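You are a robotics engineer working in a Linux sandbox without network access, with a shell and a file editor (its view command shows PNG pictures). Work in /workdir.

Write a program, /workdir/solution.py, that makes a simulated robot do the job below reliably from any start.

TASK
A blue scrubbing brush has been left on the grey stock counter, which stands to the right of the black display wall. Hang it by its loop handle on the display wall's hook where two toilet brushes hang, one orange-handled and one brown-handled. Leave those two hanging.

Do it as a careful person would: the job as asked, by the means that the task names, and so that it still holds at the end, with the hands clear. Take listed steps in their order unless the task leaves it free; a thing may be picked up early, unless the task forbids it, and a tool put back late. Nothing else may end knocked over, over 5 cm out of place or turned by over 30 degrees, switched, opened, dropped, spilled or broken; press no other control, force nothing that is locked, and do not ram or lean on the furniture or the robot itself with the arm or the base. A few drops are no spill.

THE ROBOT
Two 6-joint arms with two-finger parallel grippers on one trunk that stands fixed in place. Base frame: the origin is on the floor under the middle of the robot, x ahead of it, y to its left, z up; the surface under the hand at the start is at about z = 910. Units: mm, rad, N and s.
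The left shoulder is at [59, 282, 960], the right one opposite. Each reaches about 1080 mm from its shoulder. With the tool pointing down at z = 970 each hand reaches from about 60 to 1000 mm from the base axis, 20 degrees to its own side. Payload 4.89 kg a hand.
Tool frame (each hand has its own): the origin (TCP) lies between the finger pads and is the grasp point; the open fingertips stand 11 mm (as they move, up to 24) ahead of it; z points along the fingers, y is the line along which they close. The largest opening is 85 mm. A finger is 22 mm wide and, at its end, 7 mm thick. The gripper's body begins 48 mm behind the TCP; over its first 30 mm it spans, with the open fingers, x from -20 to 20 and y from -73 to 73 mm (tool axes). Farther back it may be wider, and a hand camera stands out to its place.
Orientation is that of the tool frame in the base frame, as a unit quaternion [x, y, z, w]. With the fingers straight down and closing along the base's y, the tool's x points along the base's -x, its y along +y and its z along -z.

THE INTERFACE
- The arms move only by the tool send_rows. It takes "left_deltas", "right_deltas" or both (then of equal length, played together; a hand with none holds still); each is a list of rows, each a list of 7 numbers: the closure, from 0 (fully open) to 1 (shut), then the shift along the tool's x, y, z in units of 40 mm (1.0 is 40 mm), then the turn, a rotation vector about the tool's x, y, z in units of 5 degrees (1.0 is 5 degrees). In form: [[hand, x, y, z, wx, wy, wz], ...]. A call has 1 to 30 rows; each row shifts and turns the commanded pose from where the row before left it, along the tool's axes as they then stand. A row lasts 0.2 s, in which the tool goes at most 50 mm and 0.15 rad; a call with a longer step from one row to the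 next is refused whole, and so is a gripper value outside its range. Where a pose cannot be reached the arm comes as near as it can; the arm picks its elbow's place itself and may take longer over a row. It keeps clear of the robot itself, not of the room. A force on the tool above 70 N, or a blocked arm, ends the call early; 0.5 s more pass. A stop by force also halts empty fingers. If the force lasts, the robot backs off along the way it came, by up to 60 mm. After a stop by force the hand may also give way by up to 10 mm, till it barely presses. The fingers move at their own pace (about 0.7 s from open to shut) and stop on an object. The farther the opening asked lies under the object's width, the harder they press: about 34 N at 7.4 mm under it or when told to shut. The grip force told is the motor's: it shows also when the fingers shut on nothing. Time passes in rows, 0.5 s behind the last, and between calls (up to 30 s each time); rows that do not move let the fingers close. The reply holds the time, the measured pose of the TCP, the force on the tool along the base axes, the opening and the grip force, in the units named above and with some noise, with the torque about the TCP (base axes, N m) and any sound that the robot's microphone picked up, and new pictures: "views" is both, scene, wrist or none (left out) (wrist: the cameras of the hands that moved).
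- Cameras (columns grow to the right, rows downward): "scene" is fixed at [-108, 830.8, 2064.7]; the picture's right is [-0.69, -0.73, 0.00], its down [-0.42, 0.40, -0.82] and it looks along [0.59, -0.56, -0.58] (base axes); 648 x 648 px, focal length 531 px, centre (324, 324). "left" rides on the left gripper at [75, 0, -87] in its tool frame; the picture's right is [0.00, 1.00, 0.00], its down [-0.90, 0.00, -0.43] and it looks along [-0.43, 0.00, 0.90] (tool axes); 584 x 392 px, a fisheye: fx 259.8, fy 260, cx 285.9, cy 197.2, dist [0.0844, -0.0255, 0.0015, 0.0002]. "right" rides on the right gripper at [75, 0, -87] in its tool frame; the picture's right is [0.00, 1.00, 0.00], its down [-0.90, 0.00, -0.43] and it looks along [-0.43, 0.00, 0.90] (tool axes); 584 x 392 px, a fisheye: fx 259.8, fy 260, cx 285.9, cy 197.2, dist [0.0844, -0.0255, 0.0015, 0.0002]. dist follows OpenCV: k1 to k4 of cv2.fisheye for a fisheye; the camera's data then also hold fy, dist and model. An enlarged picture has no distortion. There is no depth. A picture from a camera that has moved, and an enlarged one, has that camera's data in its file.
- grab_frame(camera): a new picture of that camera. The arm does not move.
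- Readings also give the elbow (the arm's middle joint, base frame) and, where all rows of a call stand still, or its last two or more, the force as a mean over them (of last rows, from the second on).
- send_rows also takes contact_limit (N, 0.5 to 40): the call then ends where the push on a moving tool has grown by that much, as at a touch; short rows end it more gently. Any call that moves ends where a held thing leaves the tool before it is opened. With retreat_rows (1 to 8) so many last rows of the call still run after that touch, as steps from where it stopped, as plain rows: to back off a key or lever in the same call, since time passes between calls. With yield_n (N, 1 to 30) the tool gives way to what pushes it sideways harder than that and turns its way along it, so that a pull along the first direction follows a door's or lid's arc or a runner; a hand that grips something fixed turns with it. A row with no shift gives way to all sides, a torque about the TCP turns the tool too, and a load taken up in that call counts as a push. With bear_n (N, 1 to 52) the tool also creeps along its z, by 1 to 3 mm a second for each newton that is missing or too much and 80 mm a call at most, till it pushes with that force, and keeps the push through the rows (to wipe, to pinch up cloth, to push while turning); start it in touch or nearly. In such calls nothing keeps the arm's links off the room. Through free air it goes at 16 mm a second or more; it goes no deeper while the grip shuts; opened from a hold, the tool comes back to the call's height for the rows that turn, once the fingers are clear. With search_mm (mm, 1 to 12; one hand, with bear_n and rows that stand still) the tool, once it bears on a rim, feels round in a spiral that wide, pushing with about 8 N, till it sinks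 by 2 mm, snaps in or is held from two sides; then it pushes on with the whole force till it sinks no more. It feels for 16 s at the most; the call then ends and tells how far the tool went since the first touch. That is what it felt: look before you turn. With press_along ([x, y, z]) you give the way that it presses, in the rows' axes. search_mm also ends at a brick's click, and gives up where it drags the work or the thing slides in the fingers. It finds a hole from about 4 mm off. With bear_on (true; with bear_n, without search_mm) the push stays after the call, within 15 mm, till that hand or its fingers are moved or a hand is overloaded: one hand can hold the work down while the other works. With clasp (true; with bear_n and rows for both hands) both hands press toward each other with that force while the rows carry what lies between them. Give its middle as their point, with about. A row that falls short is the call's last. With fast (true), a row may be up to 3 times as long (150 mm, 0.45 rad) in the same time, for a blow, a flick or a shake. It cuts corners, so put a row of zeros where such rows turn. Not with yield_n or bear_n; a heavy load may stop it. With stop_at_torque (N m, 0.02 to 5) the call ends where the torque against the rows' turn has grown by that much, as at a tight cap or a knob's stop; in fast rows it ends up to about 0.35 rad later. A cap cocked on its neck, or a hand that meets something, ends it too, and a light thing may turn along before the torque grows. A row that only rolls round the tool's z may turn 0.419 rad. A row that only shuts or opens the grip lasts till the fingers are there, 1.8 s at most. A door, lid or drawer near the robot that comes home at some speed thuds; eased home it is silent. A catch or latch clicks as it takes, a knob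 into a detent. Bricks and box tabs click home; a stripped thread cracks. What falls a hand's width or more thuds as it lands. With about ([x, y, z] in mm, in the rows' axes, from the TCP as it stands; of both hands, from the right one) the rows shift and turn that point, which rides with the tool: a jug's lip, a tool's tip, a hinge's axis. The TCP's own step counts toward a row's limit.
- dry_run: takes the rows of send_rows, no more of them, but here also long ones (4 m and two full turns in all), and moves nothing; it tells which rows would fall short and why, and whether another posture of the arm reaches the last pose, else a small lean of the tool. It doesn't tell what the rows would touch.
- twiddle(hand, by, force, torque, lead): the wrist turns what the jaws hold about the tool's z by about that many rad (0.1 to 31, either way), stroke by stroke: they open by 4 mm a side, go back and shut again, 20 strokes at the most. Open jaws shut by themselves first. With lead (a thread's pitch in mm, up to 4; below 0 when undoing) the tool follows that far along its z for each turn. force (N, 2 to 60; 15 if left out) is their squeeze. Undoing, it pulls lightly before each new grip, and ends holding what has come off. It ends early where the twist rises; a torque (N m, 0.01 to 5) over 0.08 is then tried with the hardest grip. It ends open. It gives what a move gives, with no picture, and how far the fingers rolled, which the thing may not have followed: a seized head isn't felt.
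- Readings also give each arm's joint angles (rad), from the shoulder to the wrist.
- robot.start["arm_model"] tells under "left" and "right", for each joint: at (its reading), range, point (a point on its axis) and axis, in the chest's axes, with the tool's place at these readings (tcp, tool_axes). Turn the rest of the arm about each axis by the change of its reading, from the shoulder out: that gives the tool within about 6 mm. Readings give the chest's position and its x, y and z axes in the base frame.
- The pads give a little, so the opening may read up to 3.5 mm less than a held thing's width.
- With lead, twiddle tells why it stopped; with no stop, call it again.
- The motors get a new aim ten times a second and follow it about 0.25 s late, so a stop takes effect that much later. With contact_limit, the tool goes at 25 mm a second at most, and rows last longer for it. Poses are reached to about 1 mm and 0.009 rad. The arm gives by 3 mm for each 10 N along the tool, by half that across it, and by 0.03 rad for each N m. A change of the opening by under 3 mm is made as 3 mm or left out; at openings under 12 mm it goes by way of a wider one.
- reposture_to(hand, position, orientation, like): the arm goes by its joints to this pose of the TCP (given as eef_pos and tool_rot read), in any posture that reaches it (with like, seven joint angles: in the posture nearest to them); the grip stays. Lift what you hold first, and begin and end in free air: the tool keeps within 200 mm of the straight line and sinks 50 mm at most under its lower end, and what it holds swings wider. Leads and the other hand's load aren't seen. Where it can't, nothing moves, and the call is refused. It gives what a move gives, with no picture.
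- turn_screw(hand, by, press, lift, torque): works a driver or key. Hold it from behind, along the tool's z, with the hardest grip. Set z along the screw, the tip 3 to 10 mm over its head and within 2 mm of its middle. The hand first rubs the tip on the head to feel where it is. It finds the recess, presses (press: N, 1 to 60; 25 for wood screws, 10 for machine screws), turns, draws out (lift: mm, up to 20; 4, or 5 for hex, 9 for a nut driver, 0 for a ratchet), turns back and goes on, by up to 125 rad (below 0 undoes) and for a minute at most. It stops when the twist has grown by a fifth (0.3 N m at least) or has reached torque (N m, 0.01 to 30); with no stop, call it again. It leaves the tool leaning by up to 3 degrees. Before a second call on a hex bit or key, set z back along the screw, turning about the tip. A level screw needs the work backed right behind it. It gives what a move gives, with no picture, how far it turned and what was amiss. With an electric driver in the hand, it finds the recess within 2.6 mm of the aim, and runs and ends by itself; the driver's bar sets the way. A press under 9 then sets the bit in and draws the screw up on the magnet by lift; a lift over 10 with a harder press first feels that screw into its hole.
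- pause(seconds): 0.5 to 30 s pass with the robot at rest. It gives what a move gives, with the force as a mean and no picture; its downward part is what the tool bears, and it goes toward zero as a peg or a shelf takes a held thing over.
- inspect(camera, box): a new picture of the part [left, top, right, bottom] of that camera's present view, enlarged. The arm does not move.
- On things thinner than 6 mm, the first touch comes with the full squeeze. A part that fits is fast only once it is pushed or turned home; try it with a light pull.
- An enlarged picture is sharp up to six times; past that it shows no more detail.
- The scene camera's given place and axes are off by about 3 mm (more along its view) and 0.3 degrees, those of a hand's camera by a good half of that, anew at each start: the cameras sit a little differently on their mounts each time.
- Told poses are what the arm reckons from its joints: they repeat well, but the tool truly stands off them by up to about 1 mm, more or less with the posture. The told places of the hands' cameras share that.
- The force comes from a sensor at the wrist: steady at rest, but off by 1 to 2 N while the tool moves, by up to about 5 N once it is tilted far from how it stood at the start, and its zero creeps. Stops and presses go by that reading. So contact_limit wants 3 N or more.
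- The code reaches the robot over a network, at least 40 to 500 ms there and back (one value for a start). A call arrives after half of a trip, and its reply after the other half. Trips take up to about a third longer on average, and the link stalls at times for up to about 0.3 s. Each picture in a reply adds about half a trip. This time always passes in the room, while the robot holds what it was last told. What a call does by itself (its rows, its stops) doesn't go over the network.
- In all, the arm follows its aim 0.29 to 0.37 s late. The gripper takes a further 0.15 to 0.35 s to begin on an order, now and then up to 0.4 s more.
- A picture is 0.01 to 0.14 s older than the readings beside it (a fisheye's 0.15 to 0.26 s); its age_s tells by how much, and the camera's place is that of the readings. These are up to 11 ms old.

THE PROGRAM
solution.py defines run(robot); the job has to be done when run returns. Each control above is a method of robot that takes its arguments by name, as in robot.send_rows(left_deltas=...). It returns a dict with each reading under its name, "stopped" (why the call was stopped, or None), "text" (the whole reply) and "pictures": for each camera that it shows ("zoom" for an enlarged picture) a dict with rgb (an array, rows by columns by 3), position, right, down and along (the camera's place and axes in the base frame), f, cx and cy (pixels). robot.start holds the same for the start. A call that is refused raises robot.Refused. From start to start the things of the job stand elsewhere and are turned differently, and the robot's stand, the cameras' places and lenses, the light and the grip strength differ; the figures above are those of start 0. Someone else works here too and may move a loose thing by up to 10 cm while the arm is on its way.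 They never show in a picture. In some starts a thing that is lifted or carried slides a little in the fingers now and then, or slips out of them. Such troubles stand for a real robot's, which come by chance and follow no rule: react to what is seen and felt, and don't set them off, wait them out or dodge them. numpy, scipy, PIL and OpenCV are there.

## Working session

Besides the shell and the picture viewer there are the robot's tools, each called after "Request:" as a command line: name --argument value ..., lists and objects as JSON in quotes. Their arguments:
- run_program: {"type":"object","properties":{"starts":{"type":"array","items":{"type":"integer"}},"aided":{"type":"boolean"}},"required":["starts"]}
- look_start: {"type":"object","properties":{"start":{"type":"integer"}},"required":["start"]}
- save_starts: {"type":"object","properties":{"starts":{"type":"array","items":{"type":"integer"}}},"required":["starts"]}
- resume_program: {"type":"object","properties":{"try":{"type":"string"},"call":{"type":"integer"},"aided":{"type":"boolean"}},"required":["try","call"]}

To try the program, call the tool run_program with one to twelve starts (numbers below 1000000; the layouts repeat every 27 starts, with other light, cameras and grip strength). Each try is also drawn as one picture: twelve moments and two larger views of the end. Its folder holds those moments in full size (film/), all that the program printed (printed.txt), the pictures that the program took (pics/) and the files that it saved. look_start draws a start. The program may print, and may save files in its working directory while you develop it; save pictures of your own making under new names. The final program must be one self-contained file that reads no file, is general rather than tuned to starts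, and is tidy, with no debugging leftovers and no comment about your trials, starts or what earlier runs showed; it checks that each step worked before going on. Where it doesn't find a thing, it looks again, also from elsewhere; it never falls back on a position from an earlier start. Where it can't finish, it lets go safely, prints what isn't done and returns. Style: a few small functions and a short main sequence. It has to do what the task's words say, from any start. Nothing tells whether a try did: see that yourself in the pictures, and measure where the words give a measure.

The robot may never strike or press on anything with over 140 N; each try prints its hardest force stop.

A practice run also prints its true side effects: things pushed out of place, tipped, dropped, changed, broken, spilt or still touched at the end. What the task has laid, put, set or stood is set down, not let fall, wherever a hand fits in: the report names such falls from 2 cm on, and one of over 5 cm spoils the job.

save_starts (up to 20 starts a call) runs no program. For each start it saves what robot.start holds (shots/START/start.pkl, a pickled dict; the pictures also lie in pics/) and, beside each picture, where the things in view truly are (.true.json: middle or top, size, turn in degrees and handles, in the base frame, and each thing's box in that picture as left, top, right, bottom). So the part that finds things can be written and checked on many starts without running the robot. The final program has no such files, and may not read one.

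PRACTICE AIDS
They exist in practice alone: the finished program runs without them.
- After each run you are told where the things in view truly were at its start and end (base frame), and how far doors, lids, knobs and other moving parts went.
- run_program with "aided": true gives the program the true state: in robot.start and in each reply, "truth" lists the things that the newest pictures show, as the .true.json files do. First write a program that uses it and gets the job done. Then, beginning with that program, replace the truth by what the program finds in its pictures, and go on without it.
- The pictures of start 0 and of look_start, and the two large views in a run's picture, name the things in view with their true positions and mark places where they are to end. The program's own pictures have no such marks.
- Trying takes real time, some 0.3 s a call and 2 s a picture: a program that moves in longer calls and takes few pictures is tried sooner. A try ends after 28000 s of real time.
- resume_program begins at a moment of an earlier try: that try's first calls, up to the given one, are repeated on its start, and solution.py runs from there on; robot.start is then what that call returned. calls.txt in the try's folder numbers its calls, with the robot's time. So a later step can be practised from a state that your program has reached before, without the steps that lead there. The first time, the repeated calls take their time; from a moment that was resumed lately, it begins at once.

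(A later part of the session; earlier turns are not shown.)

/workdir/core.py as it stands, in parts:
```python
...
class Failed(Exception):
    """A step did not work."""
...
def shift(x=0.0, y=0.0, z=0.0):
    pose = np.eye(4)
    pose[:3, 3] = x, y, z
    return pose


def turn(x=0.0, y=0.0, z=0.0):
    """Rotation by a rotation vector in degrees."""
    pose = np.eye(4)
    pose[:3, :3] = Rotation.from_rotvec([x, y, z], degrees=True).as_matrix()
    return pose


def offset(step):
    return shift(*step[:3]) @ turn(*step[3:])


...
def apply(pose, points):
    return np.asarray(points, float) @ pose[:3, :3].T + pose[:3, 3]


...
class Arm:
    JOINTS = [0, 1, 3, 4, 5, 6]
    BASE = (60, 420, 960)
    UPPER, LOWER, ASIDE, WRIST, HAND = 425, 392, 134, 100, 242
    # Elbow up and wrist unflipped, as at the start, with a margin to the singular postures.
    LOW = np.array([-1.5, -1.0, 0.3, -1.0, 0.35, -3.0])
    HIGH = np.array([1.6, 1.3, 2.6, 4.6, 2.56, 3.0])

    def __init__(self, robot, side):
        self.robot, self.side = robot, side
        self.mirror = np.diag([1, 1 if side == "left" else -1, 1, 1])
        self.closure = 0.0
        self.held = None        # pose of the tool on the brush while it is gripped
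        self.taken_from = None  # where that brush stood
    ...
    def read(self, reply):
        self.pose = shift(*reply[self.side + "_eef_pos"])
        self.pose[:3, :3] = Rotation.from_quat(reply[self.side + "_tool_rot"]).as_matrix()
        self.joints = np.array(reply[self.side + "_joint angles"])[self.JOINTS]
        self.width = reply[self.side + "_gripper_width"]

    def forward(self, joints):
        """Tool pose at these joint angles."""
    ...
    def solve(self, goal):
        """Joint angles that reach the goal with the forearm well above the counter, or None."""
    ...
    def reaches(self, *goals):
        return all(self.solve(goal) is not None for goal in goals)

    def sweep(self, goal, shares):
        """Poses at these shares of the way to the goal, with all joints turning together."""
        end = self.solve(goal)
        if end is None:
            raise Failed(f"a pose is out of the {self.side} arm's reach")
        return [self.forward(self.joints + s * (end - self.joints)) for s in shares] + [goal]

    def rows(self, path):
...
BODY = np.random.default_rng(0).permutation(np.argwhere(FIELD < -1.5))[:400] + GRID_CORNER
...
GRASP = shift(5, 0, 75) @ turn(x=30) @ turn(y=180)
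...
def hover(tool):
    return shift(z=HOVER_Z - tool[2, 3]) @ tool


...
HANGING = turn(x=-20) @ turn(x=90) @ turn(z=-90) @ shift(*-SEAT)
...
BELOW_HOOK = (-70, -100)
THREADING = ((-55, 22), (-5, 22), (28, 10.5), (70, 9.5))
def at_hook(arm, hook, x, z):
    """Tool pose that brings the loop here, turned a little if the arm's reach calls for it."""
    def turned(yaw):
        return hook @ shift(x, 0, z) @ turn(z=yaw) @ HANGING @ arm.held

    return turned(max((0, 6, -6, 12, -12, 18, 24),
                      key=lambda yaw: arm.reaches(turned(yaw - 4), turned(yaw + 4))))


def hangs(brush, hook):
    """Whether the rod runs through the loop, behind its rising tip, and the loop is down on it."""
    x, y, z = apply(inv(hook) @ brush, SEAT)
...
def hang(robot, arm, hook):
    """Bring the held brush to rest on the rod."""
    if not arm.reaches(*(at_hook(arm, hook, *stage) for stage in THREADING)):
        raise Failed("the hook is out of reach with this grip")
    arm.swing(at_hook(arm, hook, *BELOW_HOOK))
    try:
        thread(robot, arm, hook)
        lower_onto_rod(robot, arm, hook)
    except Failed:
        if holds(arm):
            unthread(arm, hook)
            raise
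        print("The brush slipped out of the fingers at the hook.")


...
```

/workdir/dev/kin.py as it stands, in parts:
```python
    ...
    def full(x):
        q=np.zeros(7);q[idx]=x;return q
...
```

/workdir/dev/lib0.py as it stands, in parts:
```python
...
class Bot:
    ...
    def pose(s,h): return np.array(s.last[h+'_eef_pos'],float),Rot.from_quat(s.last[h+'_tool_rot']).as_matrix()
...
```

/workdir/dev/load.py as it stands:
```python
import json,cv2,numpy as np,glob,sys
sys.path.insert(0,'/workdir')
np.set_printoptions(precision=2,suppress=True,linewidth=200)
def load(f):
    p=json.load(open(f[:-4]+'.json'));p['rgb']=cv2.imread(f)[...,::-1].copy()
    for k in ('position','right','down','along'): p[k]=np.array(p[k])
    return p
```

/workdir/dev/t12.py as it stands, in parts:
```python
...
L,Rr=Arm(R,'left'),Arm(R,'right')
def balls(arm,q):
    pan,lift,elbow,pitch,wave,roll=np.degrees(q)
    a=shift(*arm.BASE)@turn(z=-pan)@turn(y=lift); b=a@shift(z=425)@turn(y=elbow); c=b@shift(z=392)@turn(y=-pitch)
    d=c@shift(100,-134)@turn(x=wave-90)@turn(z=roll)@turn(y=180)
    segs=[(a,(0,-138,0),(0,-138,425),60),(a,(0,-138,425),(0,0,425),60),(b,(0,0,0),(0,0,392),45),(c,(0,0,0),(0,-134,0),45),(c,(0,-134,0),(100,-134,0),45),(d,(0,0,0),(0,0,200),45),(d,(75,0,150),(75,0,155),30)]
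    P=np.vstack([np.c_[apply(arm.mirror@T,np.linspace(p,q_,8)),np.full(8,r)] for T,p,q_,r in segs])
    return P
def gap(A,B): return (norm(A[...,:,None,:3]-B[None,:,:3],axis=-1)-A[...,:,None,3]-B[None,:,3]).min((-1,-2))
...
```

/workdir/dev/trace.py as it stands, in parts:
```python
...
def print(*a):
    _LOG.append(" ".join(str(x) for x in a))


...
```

```bash
cd /workdir; python - <<'E'
s=open('core.py').read()
s=s.replace('''        """Poses at these shares of the way to the goal, with all joints turning together."""
        end = self.solve(goal)
        if end is None:
            raise Failed(f"a pose is out of the {self.side} arm's reach")
        return [self.forward(self.joints + s * (end - self.joints)) for s in shares] + [goal]
''','''        """Poses at these shares of a way that turns all joints together and does not bulge ahead."""
        end = self.solve(goal)
        if end is None:
            raise Failed(f"a pose is out of the {self.side} arm's reach")
        poses = [self.forward(self.joints + share * (end - self.joints)) for share in shares]
        front = max(self.pose[0, 3], goal[0, 3])
        return [shift(min(0, front - pose[0, 3])) @ pose for pose in poses] + [goal]
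''')
s=s.replace('''    def turned(yaw):
        return hook @ shift(x, 0, z) @ turn(z=yaw) @ HANGING @ arm.held

    return turned(max((0, 6, -6, 12, -12, 18, 24),
                      key=lambda yaw: arm.reaches(turned(yaw - 4), turned(yaw + 4))))
''','''    def turned(yaw):
        return hook @ shift(x, 0, z) @ turn(z=yaw) @ HANGING @ arm.held

    def ease(yaw):
        return (arm.reaches(turned(yaw - 4), turned(yaw + 4)),
                arm.reaches(turned(yaw) @ shift(z=-max(x, 0))))

    return turned(max((0, 6, -6, 12, -12, 18, 24), key=ease))
''')
s=s.replace("for stage in THREADING)):\n        raise Failed(\"the hook is out","for stage in (BELOW_HOOK, *THREADING))):\n        raise Failed(\"the hook is out")
open('core.py','w').write(s)
E
cat > dev/t18.py <<'E'
import sys; sys.path.insert(0,'/workdir/dev')
from t12 import *
rng=np.random.default_rng(0)
class Free(Arm):
    LOW=Arm.LOW-1; HIGH=Arm.HIGH+1
F=Free(R,'left')
for dx in (-50,0,50,100):
  for dy in (-50,0,50,100):
    hook=shift(452+dx,599+dy,1657); L.held=GRASP
    g=at_hook(L,hook,70,0)@shift(z=-70); ps=[shift(-30*i,-5*i,-15*i)@g for i in range(4)]
    obst=np.vstack([apply(hook,np.linspace((0,0,5),(300,0,0),30)),apply(hook,np.linspace((165,0,0),(165,0,-430),30)),apply(hook,np.linspace((20,-35,60),(20,45,130),5))])
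    worst=1e9;xm=0;zm=1e9;wm=0;bad=0;n=0
    for i in range(80):
        p0=hover(shift(rng.uniform(270,580)+dx,rng.uniform(-330,70)+dy,910)@turn(z=rng.uniform(0,360))@GRASP)
        q0=L.solve(p0); g=at_hook(L,hook,*BELOW_HOOK); q1=L.solve(g)
        if q0 is None or q1 is None: continue
        L.pose,L.joints=p0,q0; n+=1
        for p in L.sweep(g,np.linspace(0,1,15)):
            q=F.solve(p)
            if q is None: bad+=1; continue
            wm=max(wm,q[4])
            B=np.vstack([balls(L,q),np.c_[apply(p@inv(GRASP),BODY[:40]),np.full(40,25)]])
            worst=min(worst,gap(B,np.c_[obst,np.full(len(obst),5)])); xm=max(xm,((B[:,0]+B[:,3])*(B[:,1]>100+dy)).max()); zm=min(zm,(B[-40:,2]-25).min())
    ok=0
    for i in range(100):
        L.held=GRASP@offset(rng.uniform(-1,1,6)*[10,3,10,0,15,0]+[0,0,0,-rng.uniform(0,12),0,0]); ok+=L.reaches(*(at_hook(L,hook,*st) for st in (BELOW_HOOK,*THREADING)))
    print(dx,dy,[None if L.solve(p) is None else L.solve(p)[4].round(2) for p in ps],'n %d gap %d xmax %d zmin %d wave %.2f bad %d'%(n,worst,xm-dx,zm,wm,bad),'reach',ok)
E
python dev/t18.py
```

```text
-50 -50 [np.float64(2.47), np.float64(2.5), np.float64(2.53), None] n 63 gap 44 xmax 714 zmin 1021 wave 2.42 bad 0 reach 100
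-50 0 [np.float64(2.45), np.float64(2.46), np.float64(2.47), np.float64(2.49)] n 65 gap 26 xmax 669 zmin 1021 wave 2.19 bad 42 reach 100
-50 50 [np.float64(2.26), np.float64(2.24), np.float64(2.22), np.float64(2.18)] n 67 gap 41 xmax 673 zmin 1021 wave 2.18 bad 85 reach 100
-50 100 [np.float64(2.07), np.float64(2.02), np.float64(1.94), np.float64(1.82)] n 70 gap 14 xmax 716 zmin 1021 wave 2.20 bad 39 reach 100
0 -50 [np.float64(2.46), np.float64(2.49), np.float64(2.51), np.float64(2.55)] n 59 gap 54 xmax 690 zmin 1021 wave 2.44 bad 0 reach 100
0 0 [np.float64(2.46), np.float64(2.47), np.float64(2.48), np.float64(2.5)] n 65 gap 47 xmax 674 zmin 1021 wave 2.28 bad 0 reach 100
0 50 [np.float64(2.31), np.float64(2.3), np.float64(2.29), np.float64(2.27)] n 72 gap 27 xmax 666 zmin 1021 wave 2.11 bad 0 reach 100
0 100 [np.float64(2.15), np.float64(2.12), np.float64(2.08), np.float64(2.03)] n 74 gap 34 xmax 649 zmin 1021 wave 2.09 bad 2 reach 100
50 -50 [np.float64(2.46), np.float64(2.48), np.float64(2.5), np.float64(2.52)] n 61 gap 56 xmax 697 zmin 1021 wave 2.42 bad 0 reach 100
50 0 [np.float64(2.47), np.float64(2.48), np.float64(2.49), np.float64(2.5)] n 64 gap 55 xmax 666 zmin 1021 wave 2.30 bad 0 reach 100
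50 50 [np.float64(2.34), np.float64(2.34), np.float64(2.33), np.float64(2.33)] n 57 gap 45 xmax 686 zmin 1021 wave 2.15 bad 0 reach 100
50 100 [np.float64(2.21), np.float64(2.19), np.float64(2.17), np.float64(2.14)] n 78 gap 48 xmax 693 zmin 1021 wave 2.09 bad 0 reach 100
100 -50 [np.float64(2.46), np.float64(2.47), np.float64(2.49), np.float64(2.51)] n 48 gap 69 xmax 671 zmin 1021 wave 2.44 bad 0 reach 100
100 0 [np.float64(2.48), np.float64(2.48), np.float64(2.49), np.float64(2.5)] n 57 gap 68 xmax 640 zmin 1021 wave 2.28 bad 0 reach 100
100 50 [np.float64(2.36), np.float64(2.36), np.float64(2.36), np.float64(2.36)] n 64 gap 57 xmax 666 zmin 1021 wave 2.20 bad 0 reach 100
100 100 [np.float64(2.25), np.float64(2.24), np.float64(2.22), np.float64(2.21)] n 64 gap 56 xmax 651 zmin 1021 wave 2.12 bad 0 reach 100
```

```bash
cd /workdir; python - <<'E'
s=open('core.py').read()
s=s.replace('''        """Poses at these shares of a way that turns all joints together and does not bulge ahead."""''','''        """Poses at these shares of a way that turns all joints together and keeps off the walls."""''')
s=s.replace("front = max(self.pose[0, 3], goal[0, 3])","front = max(self.pose[0, 3], goal[0, 3], self.FREE_AHEAD)")
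s=s.replace('''    UPPER, LOWER, ASIDE, WRIST, HAND = 425, 392, 134, 100, 242
''','''    UPPER, LOWER, ASIDE, WRIST, HAND = 425, 392, 134, 100, 242
    FREE_AHEAD = 540
''')
open('core.py','w').write(s)
E
python dev/t18.py | sed 's/np.float64//g'
```

```text
-50 -50 [(2.47), (2.5), (2.53), None] n 63 gap 44 xmax 714 zmin 1021 wave 2.34 bad 0 reach 100
-50 0 [(2.45), (2.46), (2.47), (2.49)] n 65 gap 23 xmax 702 zmin 1021 wave 2.09 bad 0 reach 100
-50 50 [(2.26), (2.24), (2.22), (2.18)] n 67 gap 27 xmax 702 zmin 1021 wave 2.09 bad 0 reach 100
-50 100 [(2.07), (2.02), (1.94), (1.82)] n 70 gap 14 xmax 716 zmin 1021 wave 2.09 bad 0 reach 100
0 -50 [(2.46), (2.49), (2.51), (2.55)] n 59 gap 54 xmax 690 zmin 1021 wave 2.39 bad 0 reach 100
0 0 [(2.46), (2.47), (2.48), (2.5)] n 65 gap 47 xmax 674 zmin 1021 wave 2.14 bad 0 reach 100
0 50 [(2.31), (2.3), (2.29), (2.27)] n 72 gap 27 xmax 666 zmin 1021 wave 2.09 bad 0 reach 100
0 100 [(2.15), (2.12), (2.08), (2.03)] n 74 gap 34 xmax 651 zmin 1021 wave 2.09 bad 0 reach 100
50 -50 [(2.46), (2.48), (2.5), (2.52)] n 61 gap 56 xmax 697 zmin 1021 wave 2.42 bad 0 reach 100
50 0 [(2.47), (2.48), (2.49), (2.5)] n 64 gap 55 xmax 666 zmin 1021 wave 2.23 bad 0 reach 100
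50 50 [(2.34), (2.34), (2.33), (2.33)] n 57 gap 45 xmax 686 zmin 1021 wave 2.11 bad 0 reach 100
50 100 [(2.21), (2.19), (2.17), (2.14)] n 78 gap 48 xmax 693 zmin 1021 wave 2.09 bad 0 reach 100
100 -50 [(2.46), (2.47), (2.49), (2.51)] n 48 gap 69 xmax 671 zmin 1021 wave 2.44 bad 0 reach 100
100 0 [(2.48), (2.48), (2.49), (2.5)] n 57 gap 68 xmax 640 zmin 1021 wave 2.28 bad 0 reach 100
100 50 [(2.36), (2.36), (2.36), (2.36)] n 64 gap 57 xmax 666 zmin 1021 wave 2.16 bad 0 reach 100
100 100 [(2.25), (2.24), (2.22), (2.21)] n 64 gap 56 xmax 651 zmin 1021 wave 2.10 bad 0 reach 100
```

```bash
cd /workdir; cat core.py dev/trace.py > solution.py; python -c "import solution"
```

```text
(no output)
```

Request:
run_program --starts '[31,34,37,2,4,28,38,39,40,54,55,56]' --aided true

```text
start 31: the program ran to its end; ended at 224 s after 105 calls; force stops 0; side effects: scrubber on the floor; picture: runs/017_start31/film.png
truly, at the start (base frame, mm): scrubbing brush middle [427.0, -218.0, 952.0], turned 11.0 degrees; brush hook top [607.0, 599.0, 1659.0], turned -90.0 degrees; rubber stamp middle [500.0, -430.0, 949.0], turned -90.0 degrees; light switch rocker middle [828.0, -150.0, 1243.0], turned to 7.0 degrees (shut -7.0, open 7.0); tape dispenser middle [670.0, -250.0, 946.0], turned -96.0 degrees; orange-handled curved toilet brush middle [630.0, 596.0, 1440.0], turned -90.0 degrees; ink pad middle [670.0, -470.0, 918.0], turned -90.0 degrees; delivery card middle [330.0, -470.0, 911.0], turned -86.0 degrees; brown-handled curved toilet brush middle [727.0, 597.0, 1440.0], turned -90.0 degrees
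truly, at the end (base frame, mm): brush hook top [607.0, 599.0, 1659.0], turned -90.0 degrees; rubber stamp middle [500.0, -430.0, 949.0], turned -90.0 degrees; delivery card middle [330.0, -470.0, 911.0], turned -86.0 degrees; tape dispenser middle [670.0, -250.0, 946.0], turned -96.0 degrees; ink pad middle [670.0, -470.0, 918.0], turned -90.0 degrees; light switch rocker middle [828.0, -150.0, 1243.0], turned to 7.0 degrees (shut -7.0, open 7.0)
truly, parts that move: light switch rocker turns from -7 (shut) to 7 (open) degrees: 7 at the start, 7 to 7 on the way, 7 at the end; brush ticket holder turns from 0 (shut) to 80 (open) degrees: 0 at the start, 0 to 0 on the way, 0 at the end; squeegee ticket holder turns from 0 (shut) to 120 (open) degrees: 0 at the start, 0 to 0 on the way, 0 at the end; stapler arm turns from 0 (shut) to 9 (open) degrees: -0 at the start, -0 to -0 on the way, -0 at the end; top stock counter drawer slides from 0 (shut) to 475 (open) mm: 0 at the start, 0 to 0 on the way, 0 at the end; second stock counter drawer slides from 0 (shut) to 475 (open) mm: 0 at the start, 0 to 0 on the way, 0 at the end
  #28 t=62.9 left n=10 [424.1, -219.2, 1034.8] F [0.3, 0.1, -0.6] w 0.0 27.6 STOP stopped in row 5 (left hand): the held thing left the tool; the commanded pose is now the measured one 
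Trouble: the brush did not come up.
  #51 t=105.5 right n=5 [418.9, -108.6, 1046.3] F [0.2, 0.3, -0.1] w 0.0 31.3 STOP stopped in row 3 (right hand): the held thing left the tool; the commanded pose is now the measured one 
Trouble: the counter was not felt under the brush.
Trouble: the brush is no longer where it was.
  #80 t=159.8 left n=30 [531.6, 11.1, 1153.0] F [-0.2, -0.7, -1.0] w 0.0 29.3 STOP stopped in row 9 (left hand): the held thing left the tool; the commanded pose is now the measured one 
Trouble: the left arm did not get there (stopped in row 9 (left hand): the held thing left the tool; the commanded pose is now the measured one).
Not done: the scrubbing brush is not hung up, as it is not to be seen on the counter.

start 34: the program ran to its end; ended at 623 s after 264 calls; force stops 15, the hardest at 90 N; side effects: pressed on bay end with the arm or base; picture: runs/017_start34/film.png
truly, at the start (base frame, mm): scrubbing brush middle [461.0, -93.0, 952.0], turned -27.0 degrees; brush hook top [657.0, 599.0, 1659.0], turned -90.0 degrees; rubber stamp middle [550.0, -430.0, 949.0], turned -90.0 degrees; tape dispenser middle [720.0, -250.0, 946.0], turned -96.0 degrees; light switch rocker middle [878.0, -150.0, 1243.0], turned to 7.0 degrees (shut -7.0, open 7.0); delivery card middle [380.0, -470.0, 911.0], turned -86.0 degrees; orange-handled curved toilet brush middle [680.0, 596.0, 1440.0], turned -90.0 degrees; ink pad middle [720.0, -470.0, 918.0], turned -90.0 degrees; brown-handled curved toilet brush middle [777.0, 597.0, 1440.0], turned -90.0 degrees
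truly, at the end (base frame, mm): scrubbing brush middle [738.0, 15.0, 936.0], turned 178.0 degrees; brush hook top [657.0, 599.0, 1659.0], turned -90.0 degrees; stapler arm middle [843.0, -31.0, 951.0], turned to -0.0 degrees (shut 0.0, open 9.0); stapler middle [843.0, -30.0, 926.0], turned -79.0 degrees; delivery card middle [380.0, -470.0, 911.0], turned -86.0 degrees; rubber stamp middle [550.0, -430.0, 949.0], turned -90.0 degrees; light switch rocker middle [878.0, -150.0, 1243.0], turned to 7.0 degrees (shut -7.0, open 7.0)
truly, parts that move: light switch rocker turns from -7 (shut) to 7 (open) degrees: 7 at the start, 7 to 7 on the way, 7 at the end; brush ticket holder turns from 0 (shut) to 80 (open) degrees: 0 at the start, 0 to 0 on the way, 0 at the end; squeegee ticket holder turns from 0 (shut) to 120 (open) degrees: 0 at the start, 0 to 0 on the way, 0 at the end; top stock counter drawer slides from 0 (shut) to 475 (open) mm: 0 at the start, 0 to 0 on the way, 0 at the end; stapler arm turns from 0 (shut) to 9 (open) degrees: -0 at the start, -0 to -0 on the way, -0 at the end; second stock counter drawer slides from 0 (shut) to 475 (open) mm: 0 at the start, 0 to 0 on the way, 0 at the end
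nded pose is now the measured one).
  #206 t=486.6 left n=2 [727.0, 82.1, 1119.6] F [-0.9, -1.8, 0.4] w 36.0 0.1 STOP stopped in row 1 (left hand): the arm was blocked (hand on something outside); the commanded pose is now the measured one ['hardest press 
  #216 t=512.1 left n=24 [728.8, 100.1, 1132.1] F [-1.0, -1.3, -0.1] w 36.0 0.0 STOP stopped in row 22 (left hand): the force on the tool passed its limit at 90 N (the readings are from after the stop); the commanded pos
Trouble: the left arm did not get there (stopped in row 22 (left hand): the force on the tool passed its limit at 90 N (the readings are from after the stop); the commanded pose is now the measured one).
  #227 t=538.4 left n=24 [716.8, 153.2, 1152.6] F [-1.3, -1.1, 0.8] w 36.0 0.1 STOP stopped in row 19 (left hand): the force on the tool passed its limit at 70 N (the readings are from after the stop); the commanded pose
Trouble: the left arm did not get there (stopped in row 19 (left hand): the force on the tool passed its limit at 70 N (the readings are from after the stop); the commanded pose is now the measured one).
  #238 t=564.7 left n=24 [717.4, 151.2, 1152.6] F [-0.5, -1.2, 0.6] w 36.0 0.0 STOP stopped in row 19 (left hand): the force on the tool passed its limit at 70 N (the readings are from after the stop); the commanded pose
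Trouble: the left arm did not get there (stopped in row 19 (left hand): the force on the tool passed its limit at 70 N (the readings are from after the stop); the commanded pose is now the measured one).
  #249 t=592.0 left n=24 [728.7, 100.2, 1134.1] F [-8.8, -3.3, -0.2] w 36.0 0.0 STOP stopped in row 22 (left hand): the force on the tool passed its limit at 70 N (the readings are from after the stop); the commanded pos
Trouble: the left arm did not get there (stopped in row 22 (left hand): the force on the tool passed its limit at 70 N (the readings are from after the stop); the commanded pose is now the measured one).
  #260 t=617.8 left n=24 [717.4, 152.7, 1150.0] F [0.2, -1.6, 0.6] w 36.0 0.1 STOP stopped in row 20 (left hand): the force on the tool passed its limit at 70 N (the readings are from after the stop); the commanded pose 
Trouble: the left arm did not get there (stopped in row 20 (left hand): the force on the tool passed its limit at 70 N (the readings are from after the stop); the commanded pose is now the measured one).
Trouble: the brush could not be picked up.
Not done: the scrubbing brush is not hung up, as every attempt went wrong.

start 37: the program ran to its end; ended at 126 s after 62 calls; force stops 0; side effects: none; picture: runs/017_start37/film.png
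truly, at the start (base frame, mm): scrubbing brush middle [345.0, -19.0, 952.0], turned -80.0 degrees; brush hook top [607.0, 599.0, 1659.0], turned -90.0 degrees; rubber stamp middle [500.0, -430.0, 949.0], turned -90.0 degrees; light switch rocker middle [828.0, -150.0, 1243.0], turned to 7.0 degrees (shut -7.0, open 7.0); tape dispenser middle [670.0, -250.0, 946.0], turned -96.0 degrees; orange-handled curved toilet brush middle [630.0, 596.0, 1440.0], turned -90.0 degrees; ink pad middle [670.0, -470.0, 918.0], turned -90.0 degrees; delivery card middle [330.0, -470.0, 911.0], turned -86.0 degrees; brown-handled curved toilet brush middle [727.0, 597.0, 1440.0], turned -90.0 degrees; stapler arm middle [717.0, -31.0, 951.0], turned to -0.0 degrees (shut 0.0, open 9.0); stapler middle [717.0, -30.0, 926.0], turned -78.0 degrees
truly, at the end (base frame, mm): scrubbing brush middle [522.0, 593.0, 1601.0], turned -90.0 degrees; brush hook top [607.0, 599.0, 1659.0], turned -90.0 degrees; brush ticket holder middle [481.0, 607.0, 1754.0], turned to 0.0 degrees (shut 0.0, open 80.0); orange-handled curved toilet brush middle [630.0, 596.0, 1440.0], turned -90.0 degrees; rubber stamp middle [500.0, -430.0, 949.0], turned -90.0 degrees; delivery card middle [330.0, -470.0, 911.0], turned -86.0 degrees; boxed squeegee middle [579.0, 753.0, 1755.0], turned -90.0 degrees; boxed squeegee middle [620.0, 755.0, 1755.0], turned -90.0 degrees; brown-handled curved toilet brush middle [727.0, 597.0, 1440.0], turned -90.0 degrees; boxed squeegee middle [661.0, 756.0, 1755.0], turned -90.0 degrees; ink pad middle [670.0, -470.0, 918.0], turned -90.0 degrees; boxed squeegee middle [702.0, 756.0, 1755.0], turned -90.0 degrees
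truly, parts that move: light switch rocker turns from -7 (shut) to 7 (open) degrees: 7 at the start, 7 to 7 on the way, 7 at the end; stapler arm turns from 0 (shut) to 9 (open) degrees: -0 at the start, -0 to -0 on the way, -0 at the end; brush ticket holder turns from 0 (shut) to 80 (open) degrees: 0 at the start, 0 to 0 on the way, 0 at the end; squeegee ticket holder turns from 0 (shut) to 120 (open) degrees: 0 at the start, 0 to 0 on the way, 0 at the end; top stock counter drawer slides from 0 (shut) to 475 (open) mm: 0 at the start, 0 to 0 on the way, 0 at the end; second stock counter drawer slides from 0 (shut) to 475 (open) mm: 0 at the start, 0 to 0 on the way, 0 at the end; mop ticket holder turns from 0 (shut) to 120 (open) degrees: 0 at the start, 0 to 0 on the way, 0 at the end
  #23 t=50.8 left n=10 [344.6, -24.2, 1039.2] F [0.0, 0.6, -0.1] w 0.0 18.1 STOP stopped in row 6 (left hand): the held thing left the tool; the commanded pose is now the measured one 
Trouble: the brush did not come up.
The scrubbing brush hangs on the hook.

start 2: the program ran to its end; ended at 222 s after 100 calls; force stops 0; side effects: none; picture: runs/017_start2/film.png
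truly, at the start (base frame, mm): scrubbing brush middle [551.0, -286.0, 952.0], turned 38.0 degrees; brush hook top [657.0, 599.0, 1659.0], turned -90.0 degrees; rubber stamp middle [550.0, -430.0, 949.0], turned -90.0 degrees; tape dispenser middle [720.0, -250.0, 946.0], turned -96.0 degrees; light switch rocker middle [878.0, -150.0, 1243.0], turned to 7.0 degrees (shut -7.0, open 7.0); delivery card middle [380.0, -470.0, 911.0], turned -86.0 degrees; orange-handled curved toilet brush middle [680.0, 596.0, 1440.0], turned -90.0 degrees; ink pad middle [720.0, -470.0, 918.0], turned -90.0 degrees; brown-handled curved toilet brush middle [777.0, 597.0, 1440.0], turned -90.0 degrees
truly, at the end (base frame, mm): scrubbing brush middle [571.0, 593.0, 1601.0], turned -90.0 degrees; brush hook top [657.0, 599.0, 1659.0], turned -90.0 degrees; brush ticket holder middle [531.0, 607.0, 1754.0], turned to 0.0 degrees (shut 0.0, open 80.0); orange-handled curved toilet brush middle [680.0, 596.0, 1440.0], turned -90.0 degrees; delivery card middle [380.0, -470.0, 911.0], turned -86.0 degrees; rubber stamp middle [550.0, -430.0, 949.0], turned -90.0 degrees; boxed squeegee middle [629.0, 753.0, 1755.0], turned -90.0 degrees; boxed squeegee middle [670.0, 755.0, 1755.0], turned -90.0 degrees; brown-handled curved toilet brush middle [777.0, 597.0, 1440.0], turned -90.0 degrees; boxed squeegee middle [711.0, 756.0, 1755.0], turned -90.0 degrees; boxed squeegee middle [752.0, 756.0, 1755.0], turned -90.0 degrees
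truly, parts that move: light switch rocker turns from -7 (shut) to 7 (open) degrees: 7 at the start, 7 to 7 on the way, 7 at the end; brush ticket holder turns from 0 (shut) to 80 (open) degrees: 0 at the start, 0 to 0 on the way, 0 at the end; squeegee ticket holder turns from 0 (shut) to 120 (open) degrees: 0 at the start, 0 to 0 on the way, 0 at the end; top stock counter drawer slides from 0 (shut) to 475 (open) mm: 0 at the start, 0 to 0 on the way, 0 at the end; stapler arm turns from 0 (shut) to 9 (open) degrees: -0 at the start, -0 to -0 on the way, -0 at the end; second stock counter drawer slides from 0 (shut) to 475 (open) mm: 0 at the start, 0 to 0 on the way, 0 at the end; mop ticket holder turns from 0 (shut) to 120 (open) degrees: 0 at the start, 0 to 0 on the way, 0 at the end
Trouble: the brush is no longer where it was.
set_down <[ 476.1 -107.8  910. ] [  0.   0. 100.]>
  #63 t=143.4 left n=10 [476.0, -102.1, 1062.1] F [1.1, -0.5, 0.0] w 0.0 19.7 STOP stopped in row 8 (left hand): the held thing left the tool; the commanded pose is now the measured one 
Trouble: the brush did not come up.
The scrubbing brush hangs on the hook.

start 4: the program ran to its end; ended at 157 s after 71 calls; force stops 0; side effects: none; picture: runs/017_start4/film.png
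truly, at the start (base frame, mm): scrubbing brush middle [427.0, -218.0, 952.0], turned 11.0 degrees; brush hook top [607.0, 599.0, 1659.0], turned -90.0 degrees; rubber stamp middle [500.0, -430.0, 949.0], turned -90.0 degrees; light switch rocker middle [828.0, -150.0, 1243.0], turned to 7.0 degrees (shut -7.0, open 7.0); tape dispenser middle [670.0, -250.0, 946.0], turned -96.0 degrees; orange-handled curved toilet brush middle [630.0, 596.0, 1440.0], turned -90.0 degrees; ink pad middle [670.0, -470.0, 918.0], turned -90.0 degrees; delivery card middle [330.0, -470.0, 911.0], turned -86.0 degrees; brown-handled curved toilet brush middle [727.0, 597.0, 1440.0], turned -90.0 degrees
truly, at the end (base frame, mm): scrubbing brush middle [523.0, 594.0, 1601.0], turned -89.0 degrees; brush hook top [607.0, 599.0, 1659.0], turned -90.0 degrees; brush ticket holder middle [481.0, 607.0, 1754.0], turned to 0.0 degrees (shut 0.0, open 80.0); orange-handled curved toilet brush middle [630.0, 596.0, 1440.0], turned -90.0 degrees; rubber stamp middle [500.0, -430.0, 949.0], turned -90.0 degrees; delivery card middle [330.0, -470.0, 911.0], turned -86.0 degrees; boxed squeegee middle [579.0, 753.0, 1755.0], turned -90.0 degrees; boxed squeegee middle [620.0, 755.0, 1755.0], turned -90.0 degrees; brown-handled curved toilet brush middle [727.0, 597.0, 1440.0], turned -90.0 degrees; boxed squeegee middle [661.0, 756.0, 1755.0], turned -90.0 degrees; ink pad middle [670.0, -470.0, 918.0], turned -90.0 degrees; boxed squeegee middle [702.0, 756.0, 1755.0], turned -90.0 degrees
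truly, parts that move: light switch rocker turns from -7 (shut) to 7 (open) degrees: 7 at the start, 7 to 7 on the way, 7 at the end; brush ticket holder turns from 0 (shut) to 80 (open) degrees: 0 at the start, 0 to 0 on the way, 0 at the end; squeegee ticket holder turns from 0 (shut) to 120 (open) degrees: 0 at the start, 0 to 0 on the way, 0 at the end; stapler arm turns from 0 (shut) to 9 (open) degrees: -0 at the start, -0 to -0 on the way, -0 at the end; top stock counter drawer slides from 0 (shut) to 475 (open) mm: 0 at the start, 0 to 0 on the way, 0 at the end; second stock counter drawer slides from 0 (shut) to 475 (open) mm: 0 at the start, 0 to 0 on the way, 0 at the end; mop ticket holder turns from 0 (shut) to 120 (open) degrees: 0 at the start, 0 to 0 on the way, 0 at the end
set_down <[448.5 -79.5 910. ] [ 0.  0. 20.]>
The scrubbing brush hangs on the hook.

start 28: the program ran to its end; ended at 210 s after 104 calls; force stops 0; side effects: none; picture: runs/017_start28/film.png
truly, at the start (base frame, mm): scrubbing brush middle [455.0, -71.0, 952.0], turned -67.0 degrees; brush hook top [657.0, 599.0, 1659.0], turned -90.0 degrees; rubber stamp middle [550.0, -430.0, 949.0], turned -90.0 degrees; tape dispenser middle [720.0, -250.0, 946.0], turned -96.0 degrees; light switch rocker middle [878.0, -150.0, 1243.0], turned to 7.0 degrees (shut -7.0, open 7.0); delivery card middle [380.0, -470.0, 911.0], turned -86.0 degrees; orange-handled curved toilet brush middle [680.0, 596.0, 1440.0], turned -90.0 degrees; ink pad middle [720.0, -470.0, 918.0], turned -90.0 degrees; brown-handled curved toilet brush middle [777.0, 597.0, 1440.0], turned -90.0 degrees
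truly, at the end (base frame, mm): scrubbing brush middle [572.0, 593.0, 1601.0], turned -90.0 degrees; brush hook top [657.0, 599.0, 1659.0], turned -90.0 degrees; brush ticket holder middle [531.0, 607.0, 1754.0], turned to 0.0 degrees (shut 0.0, open 80.0); orange-handled curved toilet brush middle [680.0, 596.0, 1440.0], turned -90.0 degrees; delivery card middle [380.0, -470.0, 911.0], turned -86.0 degrees; rubber stamp middle [550.0, -430.0, 949.0], turned -90.0 degrees; boxed squeegee middle [629.0, 753.0, 1755.0], turned -90.0 degrees; boxed squeegee middle [670.0, 755.0, 1755.0], turned -90.0 degrees; brown-handled curved toilet brush middle [777.0, 597.0, 1440.0], turned -90.0 degrees; boxed squeegee middle [711.0, 756.0, 1755.0], turned -90.0 degrees; boxed squeegee middle [752.0, 756.0, 1755.0], turned -90.0 degrees
truly, parts that move: light switch rocker turns from -7 (shut) to 7 (open) degrees: 7 at the start, 7 to 7 on the way, 7 at the end; brush ticket holder turns from 0 (shut) to 80 (open) degrees: 0 at the start, 0 to 0 on the way, 0 at the end; squeegee ticket holder turns from 0 (shut) to 120 (open) degrees: 0 at the start, 0 to 0 on the way, 0 at the end; top stock counter drawer slides from 0 (shut) to 475 (open) mm: 0 at the start, 0 to 0 on the way, 0 at the end; stapler arm turns from 0 (shut) to 9 (open) degrees: -0 at the start, -0 to -0 on the way, -0 at the end; second stock counter drawer slides from 0 (shut) to 475 (open) mm: 0 at the start, 0 to 0 on the way, 0 at the end; mop ticket holder turns from 0 (shut) to 120 (open) degrees: 0 at the start, 0 to 0 on the way, 0 at the end; second squeegee ticket holder turns from 0 (shut) to 120 (open) degrees: 0 at the start, 0 to 0 on the way, 0 at the end
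  #23 t=46.9 left n=10 [456.4, -75.1, 1083.3] F [0.9, -0.4, -0.2] w 0.0 18.5 STOP stopped in row 10 (left hand): the held thing left the tool; the commanded pose is now the measured one 
Trouble: the brush did not come up.
  #40 t=84.0 left n=13 [526.0, -8.9, 1030.4] F [-0.7, 0.0, -1.0] w 0.0 18.3 STOP stopped in row 8 (left hand): the held thing left the tool; the commanded pose is now the measured one 
Trouble: the brush did not come up.
set_down <[448.  -81.5 921. ] [-25.   0. -20.]>
The scrubbing brush hangs on the hook.

start 38: the program ran to its end; ended at 153 s after 82 calls; force stops 0; side effects: none; picture: runs/017_start38/film.png
truly, at the start (base frame, mm): scrubbing brush middle [462.0, -142.0, 952.0], turned 27.0 degrees; brush hook top [607.0, 649.0, 1659.0], turned -90.0 degrees; rubber stamp middle [500.0, -380.0, 949.0], turned -90.0 degrees; tape dispenser middle [670.0, -200.0, 946.0], turned -96.0 degrees; light switch rocker middle [828.0, -100.0, 1243.0], turned to 7.0 degrees (shut -7.0, open 7.0); ink pad middle [670.0, -420.0, 918.0], turned -90.0 degrees; delivery card middle [330.0, -420.0, 911.0], turned -86.0 degrees; stapler arm middle [608.0, 19.0, 951.0], turned to -0.0 degrees (shut 0.0, open 9.0); orange-handled curved toilet brush middle [630.0, 646.0, 1440.0], turned -90.0 degrees; stapler middle [608.0, 20.0, 926.0], turned -78.0 degrees
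truly, at the end (base frame, mm): scrubbing brush middle [522.0, 644.0, 1601.0], turned -91.0 degrees; brush hook top [607.0, 649.0, 1659.0], turned -90.0 degrees; brush ticket holder middle [481.0, 657.0, 1754.0], turned to 0.0 degrees (shut 0.0, open 80.0); orange-handled curved toilet brush middle [630.0, 646.0, 1440.0], turned -90.0 degrees; rubber stamp middle [500.0, -380.0, 949.0], turned -90.0 degrees; delivery card middle [330.0, -420.0, 911.0], turned -86.0 degrees; boxed squeegee middle [579.0, 803.0, 1755.0], turned -90.0 degrees; boxed squeegee middle [620.0, 805.0, 1755.0], turned -90.0 degrees; brown-handled curved toilet brush middle [727.0, 647.0, 1440.0], turned -90.0 degrees; boxed squeegee middle [661.0, 806.0, 1755.0], turned -90.0 degrees; ink pad middle [670.0, -420.0, 918.0], turned -90.0 degrees; boxed squeegee middle [702.0, 806.0, 1755.0], turned -90.0 degrees; measuring jug middle [640.0, -680.0, 982.0], turned 110.0 degrees
truly, parts that move: light switch rocker turns from -7 (shut) to 7 (open) degrees: 7 at the start, 7 to 7 on the way, 7 at the end; stapler arm turns from 0 (shut) to 9 (open) degrees: -0 at the start, -0 to -0 on the way, -0 at the end; brush ticket holder turns from 0 (shut) to 80 (open) degrees: 0 at the start, 0 to 0 on the way, 0 at the end; squeegee ticket holder turns from 0 (shut) to 120 (open) degrees: 0 at the start, 0 to 0 on the way, 0 at the end; top stock counter drawer slides from 0 (shut) to 475 (open) mm: 0 at the start, 0 to 0 on the way, 0 at the end; second stock counter drawer slides from 0 (shut) to 475 (open) mm: 0 at the start, 0 to 0 on the way, 0 at the end; mop ticket holder turns from 0 (shut) to 120 (open) degrees: 0 at the start, 0 to 0 on the way, 0 at the end
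set_down <[ 420.5 -108.1  910. ] [ 0.  0. 40.]>
Trouble: the brush is no longer where it was.
The scrubbing brush hangs on the hook.

start 39: the program ran to its end; ended at 92 s after 48 calls; force stops 0; side effects: none; picture: runs/017_start39/film.png
truly, at the start (base frame, mm): scrubbing brush middle [360.0, -152.0, 952.0], turned -166.0 degrees; brush hook top [657.0, 649.0, 1659.0], turned -90.0 degrees; rubber stamp middle [550.0, -380.0, 949.0], turned -90.0 degrees; delivery card middle [380.0, -420.0, 911.0], turned -86.0 degrees; tape dispenser middle [720.0, -200.0, 946.0], turned -96.0 degrees; ink pad middle [720.0, -420.0, 918.0], turned -90.0 degrees; light switch rocker middle [878.0, -100.0, 1243.0], turned to 7.0 degrees (shut -7.0, open 7.0); stapler arm middle [730.0, 64.0, 951.0], turned to -0.0 degrees (shut 0.0, open 9.0); orange-handled curved toilet brush middle [680.0, 646.0, 1440.0], turned -90.0 degrees; stapler middle [730.0, 65.0, 926.0], turned -78.0 degrees
truly, at the end (base frame, mm): scrubbing brush middle [573.0, 644.0, 1601.0], turned -88.0 degrees; brush hook top [657.0, 649.0, 1659.0], turned -90.0 degrees; brush ticket holder middle [531.0, 657.0, 1754.0], turned to 0.0 degrees (shut 0.0, open 80.0); orange-handled curved toilet brush middle [680.0, 646.0, 1440.0], turned -90.0 degrees; delivery card middle [380.0, -420.0, 911.0], turned -86.0 degrees; boxed squeegee middle [629.0, 803.0, 1755.0], turned -90.0 degrees; rubber stamp middle [550.0, -380.0, 949.0], turned -90.0 degrees; boxed squeegee middle [670.0, 805.0, 1755.0], turned -90.0 degrees; brown-handled curved toilet brush middle [777.0, 647.0, 1440.0], turned -90.0 degrees; boxed squeegee middle [711.0, 806.0, 1755.0], turned -90.0 degrees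; boxed squeegee middle [752.0, 806.0, 1755.0], turned -90.0 degrees
truly, parts that move: light switch rocker turns from -7 (shut) to 7 (open) degrees: 7 at the start, 7 to 7 on the way, 7 at the end; stapler arm turns from 0 (shut) to 9 (open) degrees: -0 at the start, -0 to -0 on the way, -0 at the end; brush ticket holder turns from 0 (shut) to 80 (open) degrees: 0 at the start, 0 to 0 on the way, 0 at the end; squeegee ticket holder turns from 0 (shut) to 120 (open) degrees: 0 at the start, 0 to 0 on the way, 0 at the end; top stock counter drawer slides from 0 (shut) to 475 (open) mm: 0 at the start, 0 to 0 on the way, 0 at the end; second stock counter drawer slides from 0 (shut) to 475 (open) mm: 0 at the start, 0 to 0 on the way, 0 at the end; mop ticket holder turns from 0 (shut) to 120 (open) degrees: 0 at the start, 0 to 0 on the way, 0 at the end
The scrubbing brush hangs on the hook.

start 40: the program ran to its end; ended at 124 s after 58 calls; force stops 0; side effects: none; picture: runs/017_start40/film.png
truly, at the start (base frame, mm): scrubbing brush middle [395.0, -259.0, 952.0], turned 123.0 degrees; brush hook top [607.0, 599.0, 1659.0], turned -90.0 degrees; rubber stamp middle [500.0, -430.0, 949.0], turned -90.0 degrees; light switch rocker middle [828.0, -150.0, 1243.0], turned to 7.0 degrees (shut -7.0, open 7.0); tape dispenser middle [670.0, -250.0, 946.0], turned -96.0 degrees; orange-handled curved toilet brush middle [630.0, 596.0, 1440.0], turned -90.0 degrees; ink pad middle [670.0, -470.0, 918.0], turned -90.0 degrees; delivery card middle [330.0, -470.0, 911.0], turned -86.0 degrees; stapler arm middle [680.0, 25.0, 951.0], turned to -0.0 degrees (shut 0.0, open 9.0); brown-handled curved toilet brush middle [727.0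, 597.0, 1440.0], turned -90.0 degrees; stapler middle [680.0, 26.0, 926.0], turned -78.0 degrees
truly, at the end (base frame, mm): scrubbing brush middle [521.0, 593.0, 1601.0], turned -90.0 degrees; brush hook top [607.0, 599.0, 1659.0], turned -90.0 degrees; brush ticket holder middle [481.0, 607.0, 1754.0], turned to 0.0 degrees (shut 0.0, open 80.0); orange-handled curved toilet brush middle [630.0, 596.0, 1440.0], turned -90.0 degrees; rubber stamp middle [500.0, -430.0, 949.0], turned -90.0 degrees; delivery card middle [330.0, -470.0, 911.0], turned -86.0 degrees; boxed squeegee middle [579.0, 753.0, 1755.0], turned -90.0 degrees; boxed squeegee middle [620.0, 755.0, 1755.0], turned -90.0 degrees; brown-handled curved toilet brush middle [727.0, 597.0, 1440.0], turned -90.0 degrees; boxed squeegee middle [661.0, 756.0, 1755.0], turned -90.0 degrees; squeegee ticket holder middle [390.0, 754.0, 1910.0], turned to 0.0 degrees (shut 0.0, open 120.0); ink pad middle [670.0, -470.0, 918.0], turned -90.0 degrees; boxed squeegee middle [702.0, 756.0, 1755.0], turned -90.0 degrees
truly, parts that move: light switch rocker turns from -7 (shut) to 7 (open) degrees: 7 at the start, 7 to 7 on the way, 7 at the end; stapler arm turns from 0 (shut) to 9 (open) degrees: -0 at the start, -0 to -0 on the way, -0 at the end; brush ticket holder turns from 0 (shut) to 80 (open) degrees: 0 at the start, 0 to 0 on the way, 0 at the end; squeegee ticket holder turns from 0 (shut) to 120 (open) degrees: 0 at the start, 0 to 0 on the way, 0 at the end; top stock counter drawer slides from 0 (shut) to 475 (open) mm: 0 at the start, 0 to 0 on the way, 0 at the end; second stock counter drawer slides from 0 (shut) to 475 (open) mm: 0 at the start, 0 to 0 on the way, 0 at the end; mop ticket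 holder turns from 0 (shut) to 120 (open) degrees: 0 at the start, 0 to 0 on the way, 0 at the end
Trouble: the brush is no longer where it was.
The scrubbing brush hangs on the hook.

start 54: the program ran to its end; ended at 103 s after 58 calls; force stops 0; side effects: none; picture: runs/017_start54/film.png
truly, at the start (base frame, mm): scrubbing brush middle [337.0, -56.0, 952.0], turned -40.0 degrees; brush hook top [607.0, 599.0, 1659.0], turned -90.0 degrees; rubber stamp middle [500.0, -430.0, 949.0], turned -90.0 degrees; light switch rocker middle [828.0, -150.0, 1243.0], turned to 7.0 degrees (shut -7.0, open 7.0); tape dispenser middle [670.0, -250.0, 946.0], turned -96.0 degrees; orange-handled curved toilet brush middle [630.0, 596.0, 1440.0], turned -90.0 degrees; ink pad middle [670.0, -470.0, 918.0], turned -90.0 degrees; stapler arm middle [633.0, -31.0, 951.0], turned to -0.0 degrees (shut 0.0, open 9.0); stapler middle [633.0, -30.0, 926.0], turned -78.0 degrees; delivery card middle [330.0, -470.0, 911.0], turned -86.0 degrees; brown-handled curved toilet brush middle [727.0, 597.0, 1440.0], turned -90.0 degrees
truly, at the end (base frame, mm): scrubbing brush middle [522.0, 593.0, 1601.0], turned -91.0 degrees; brush hook top [607.0, 599.0, 1659.0], turned -90.0 degrees; brush ticket holder middle [481.0, 607.0, 1754.0], turned to 0.0 degrees (shut 0.0, open 80.0); orange-handled curved toilet brush middle [630.0, 596.0, 1440.0], turned -90.0 degrees; rubber stamp middle [500.0, -430.0, 949.0], turned -90.0 degrees; delivery card middle [330.0, -470.0, 911.0], turned -86.0 degrees; boxed squeegee middle [579.0, 753.0, 1755.0], turned -90.0 degrees; boxed squeegee middle [620.0, 755.0, 1755.0], turned -90.0 degrees; brown-handled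 curved toilet brush middle [727.0, 597.0, 1440.0], turned -90.0 degrees; boxed squeegee middle [661.0, 756.0, 1755.0], turned -90.0 degrees; ink pad middle [670.0, -470.0, 918.0], turned -90.0 degrees; boxed squeegee middle [702.0, 756.0, 1755.0], turned -90.0 degrees
truly, parts that move: light switch rocker turns from -7 (shut) to 7 (open) degrees: 7 at the start, 7 to 7 on the way, 7 at the end; stapler arm turns from 0 (shut) to 9 (open) degrees: -0 at the start, -0 to -0 on the way, -0 at the end; brush ticket holder turns from 0 (shut) to 80 (open) degrees: 0 at the start, 0 to 0 on the way, 0 at the end; squeegee ticket holder turns from 0 (shut) to 120 (open) degrees: 0 at the start, 0 to 0 on the way, 0 at the end; top stock counter drawer slides from 0 (shut) to 475 (open) mm: 0 at the start, 0 to 0 on the way, 0 at the end; second stock counter drawer slides from 0 (shut) to 475 (open) mm: 0 at the start, 0 to 0 on the way, 0 at the end; mop ticket holder turns from 0 (shut) to 120 (open) degrees: 0 at the start, 0 to 0 on the way, 0 at the end
Trouble: the brush is no longer where it was.
The scrubbing brush hangs on the hook.

start 55: the program ran to its end; ended at 94 s after 47 calls; force stops 0; side effects: none; picture: runs/017_start55/film.png
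truly, at the start (base frame, mm): scrubbing brush middle [455.0, -71.0, 952.0], turned -67.0 degrees; brush hook top [657.0, 599.0, 1659.0], turned -90.0 degrees; rubber stamp middle [550.0, -430.0, 949.0], turned -90.0 degrees; tape dispenser middle [720.0, -250.0, 946.0], turned -96.0 degrees; light switch rocker middle [878.0, -150.0, 1243.0], turned to 7.0 degrees (shut -7.0, open 7.0); delivery card middle [380.0, -470.0, 911.0], turned -86.0 degrees; orange-handled curved toilet brush middle [680.0, 596.0, 1440.0], turned -90.0 degrees; ink pad middle [720.0, -470.0, 918.0], turned -90.0 degrees; brown-handled curved toilet brush middle [777.0, 597.0, 1440.0], turned -90.0 degrees
truly, at the end (base frame, mm): scrubbing brush middle [572.0, 593.0, 1601.0], turned -90.0 degrees; brush hook top [657.0, 599.0, 1659.0], turned -90.0 degrees; brush ticket holder middle [531.0, 607.0, 1754.0], turned to 0.0 degrees (shut 0.0, open 80.0); orange-handled curved toilet brush middle [680.0, 596.0, 1440.0], turned -90.0 degrees; delivery card middle [380.0, -470.0, 911.0], turned -86.0 degrees; rubber stamp middle [550.0, -430.0, 949.0], turned -90.0 degrees; boxed squeegee middle [629.0, 753.0, 1755.0], turned -90.0 degrees; boxed squeegee middle [670.0, 755.0, 1755.0], turned -90.0 degrees; brown-handled curved toilet brush middle [777.0, 597.0, 1440.0], turned -90.0 degrees; boxed squeegee middle [711.0, 756.0, 1755.0], turned -90.0 degrees; boxed squeegee middle [752.0, 756.0, 1755.0], turned -90.0 degrees
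truly, parts that move: light switch rocker turns from -7 (shut) to 7 (open) degrees: 7 at the start, 7 to 7 on the way, 7 at the end; brush ticket holder turns from 0 (shut) to 80 (open) degrees: 0 at the start, 0 to 0 on the way, 0 at the end; squeegee ticket holder turns from 0 (shut) to 120 (open) degrees: 0 at the start, 0 to 0 on the way, 0 at the end; top stock counter drawer slides from 0 (shut) to 475 (open) mm: 0 at the start, 0 to 0 on the way, 0 at the end; stapler arm turns from 0 (shut) to 9 (open) degrees: -0 at the start, -0 to -0 on the way, -0 at the end; second stock counter drawer slides from 0 (shut) to 475 (open) mm: 0 at the start, 0 to 0 on the way, 0 at the end; mop ticket holder turns from 0 (shut) to 120 (open) degrees: 0 at the start, 0 to 0 on the way, 0 at the end
The scrubbing brush hangs on the hook.

start 56: the program ran to its end; ended at 190 s after 91 calls; force stops 0; side effects: none; picture: runs/017_start56/film.png
truly, at the start (base frame, mm): scrubbing brush middle [551.0, -286.0, 952.0], turned 38.0 degrees; brush hook top [657.0, 599.0, 1659.0], turned -90.0 degrees; rubber stamp middle [550.0, -430.0, 949.0], turned -90.0 degrees; tape dispenser middle [720.0, -250.0, 946.0], turned -96.0 degrees; light switch rocker middle [878.0, -150.0, 1243.0], turned to 7.0 degrees (shut -7.0, open 7.0); delivery card middle [380.0, -470.0, 911.0], turned -86.0 degrees; orange-handled curved toilet brush middle [680.0, 596.0, 1440.0], turned -90.0 degrees; ink pad middle [720.0, -470.0, 918.0], turned -90.0 degrees; brown-handled curved toilet brush middle [777.0, 597.0, 1440.0], turned -90.0 degrees
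truly, at the end (base frame, mm): scrubbing brush middle [573.0, 594.0, 1601.0], turned -90.0 degrees; brush hook top [657.0, 599.0, 1659.0], turned -90.0 degrees; brush ticket holder middle [531.0, 607.0, 1754.0], turned to 0.0 degrees (shut 0.0, open 80.0); orange-handled curved toilet brush middle [680.0, 596.0, 1440.0], turned -90.0 degrees; delivery card middle [380.0, -470.0, 911.0], turned -86.0 degrees; rubber stamp middle [550.0, -430.0, 949.0], turned -90.0 degrees; boxed squeegee middle [629.0, 753.0, 1755.0], turned -90.0 degrees; boxed squeegee middle [670.0, 755.0, 1755.0], turned -90.0 degrees; brown-handled curved toilet brush middle [777.0, 597.0, 1440.0], turned -90.0 degrees; boxed squeegee middle [711.0, 756.0, 1755.0], turned -90.0 degrees; boxed squeegee middle [752.0, 756.0, 1755.0], turned -90.0 degrees
truly, parts that move: light switch rocker turns from -7 (shut) to 7 (open) degrees: 7 at the start, 7 to 7 on the way, 7 at the end; brush ticket holder turns from 0 (shut) to 80 (open) degrees: 0 at the start, 0 to 0 on the way, 0 at the end; squeegee ticket holder turns from 0 (shut) to 120 (open) degrees: 0 at the start, 0 to 0 on the way, 0 at the end; top stock counter drawer slides from 0 (shut) to 475 (open) mm: 0 at the start, 0 to 0 on the way, 0 at the end; stapler arm turns from 0 (shut) to 9 (open) degrees: -0 at the start, -0 to -0 on the way, -0 at the end; second stock counter drawer slides from 0 (shut) to 475 (open) mm: 0 at the start, 0 to 0 on the way, 0 at the end; mop ticket holder turns from 0 (shut) to 120 (open) degrees: 0 at the start, 0 to 0 on the way, 0 at the end
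  #27 t=54.3 right n=10 [552.0, -288.7, 1059.8] F [0.2, -0.6, -0.2] w 0.0 31.1 STOP stopped in row 7 (right hand): the held thing left the tool; the commanded pose is now the measured one 
Trouble: the brush did not come up.
set_down <[ 504.7 -108.7  910. ] [  0.   0. 120.]>
The scrubbing brush hangs on the hook.
```

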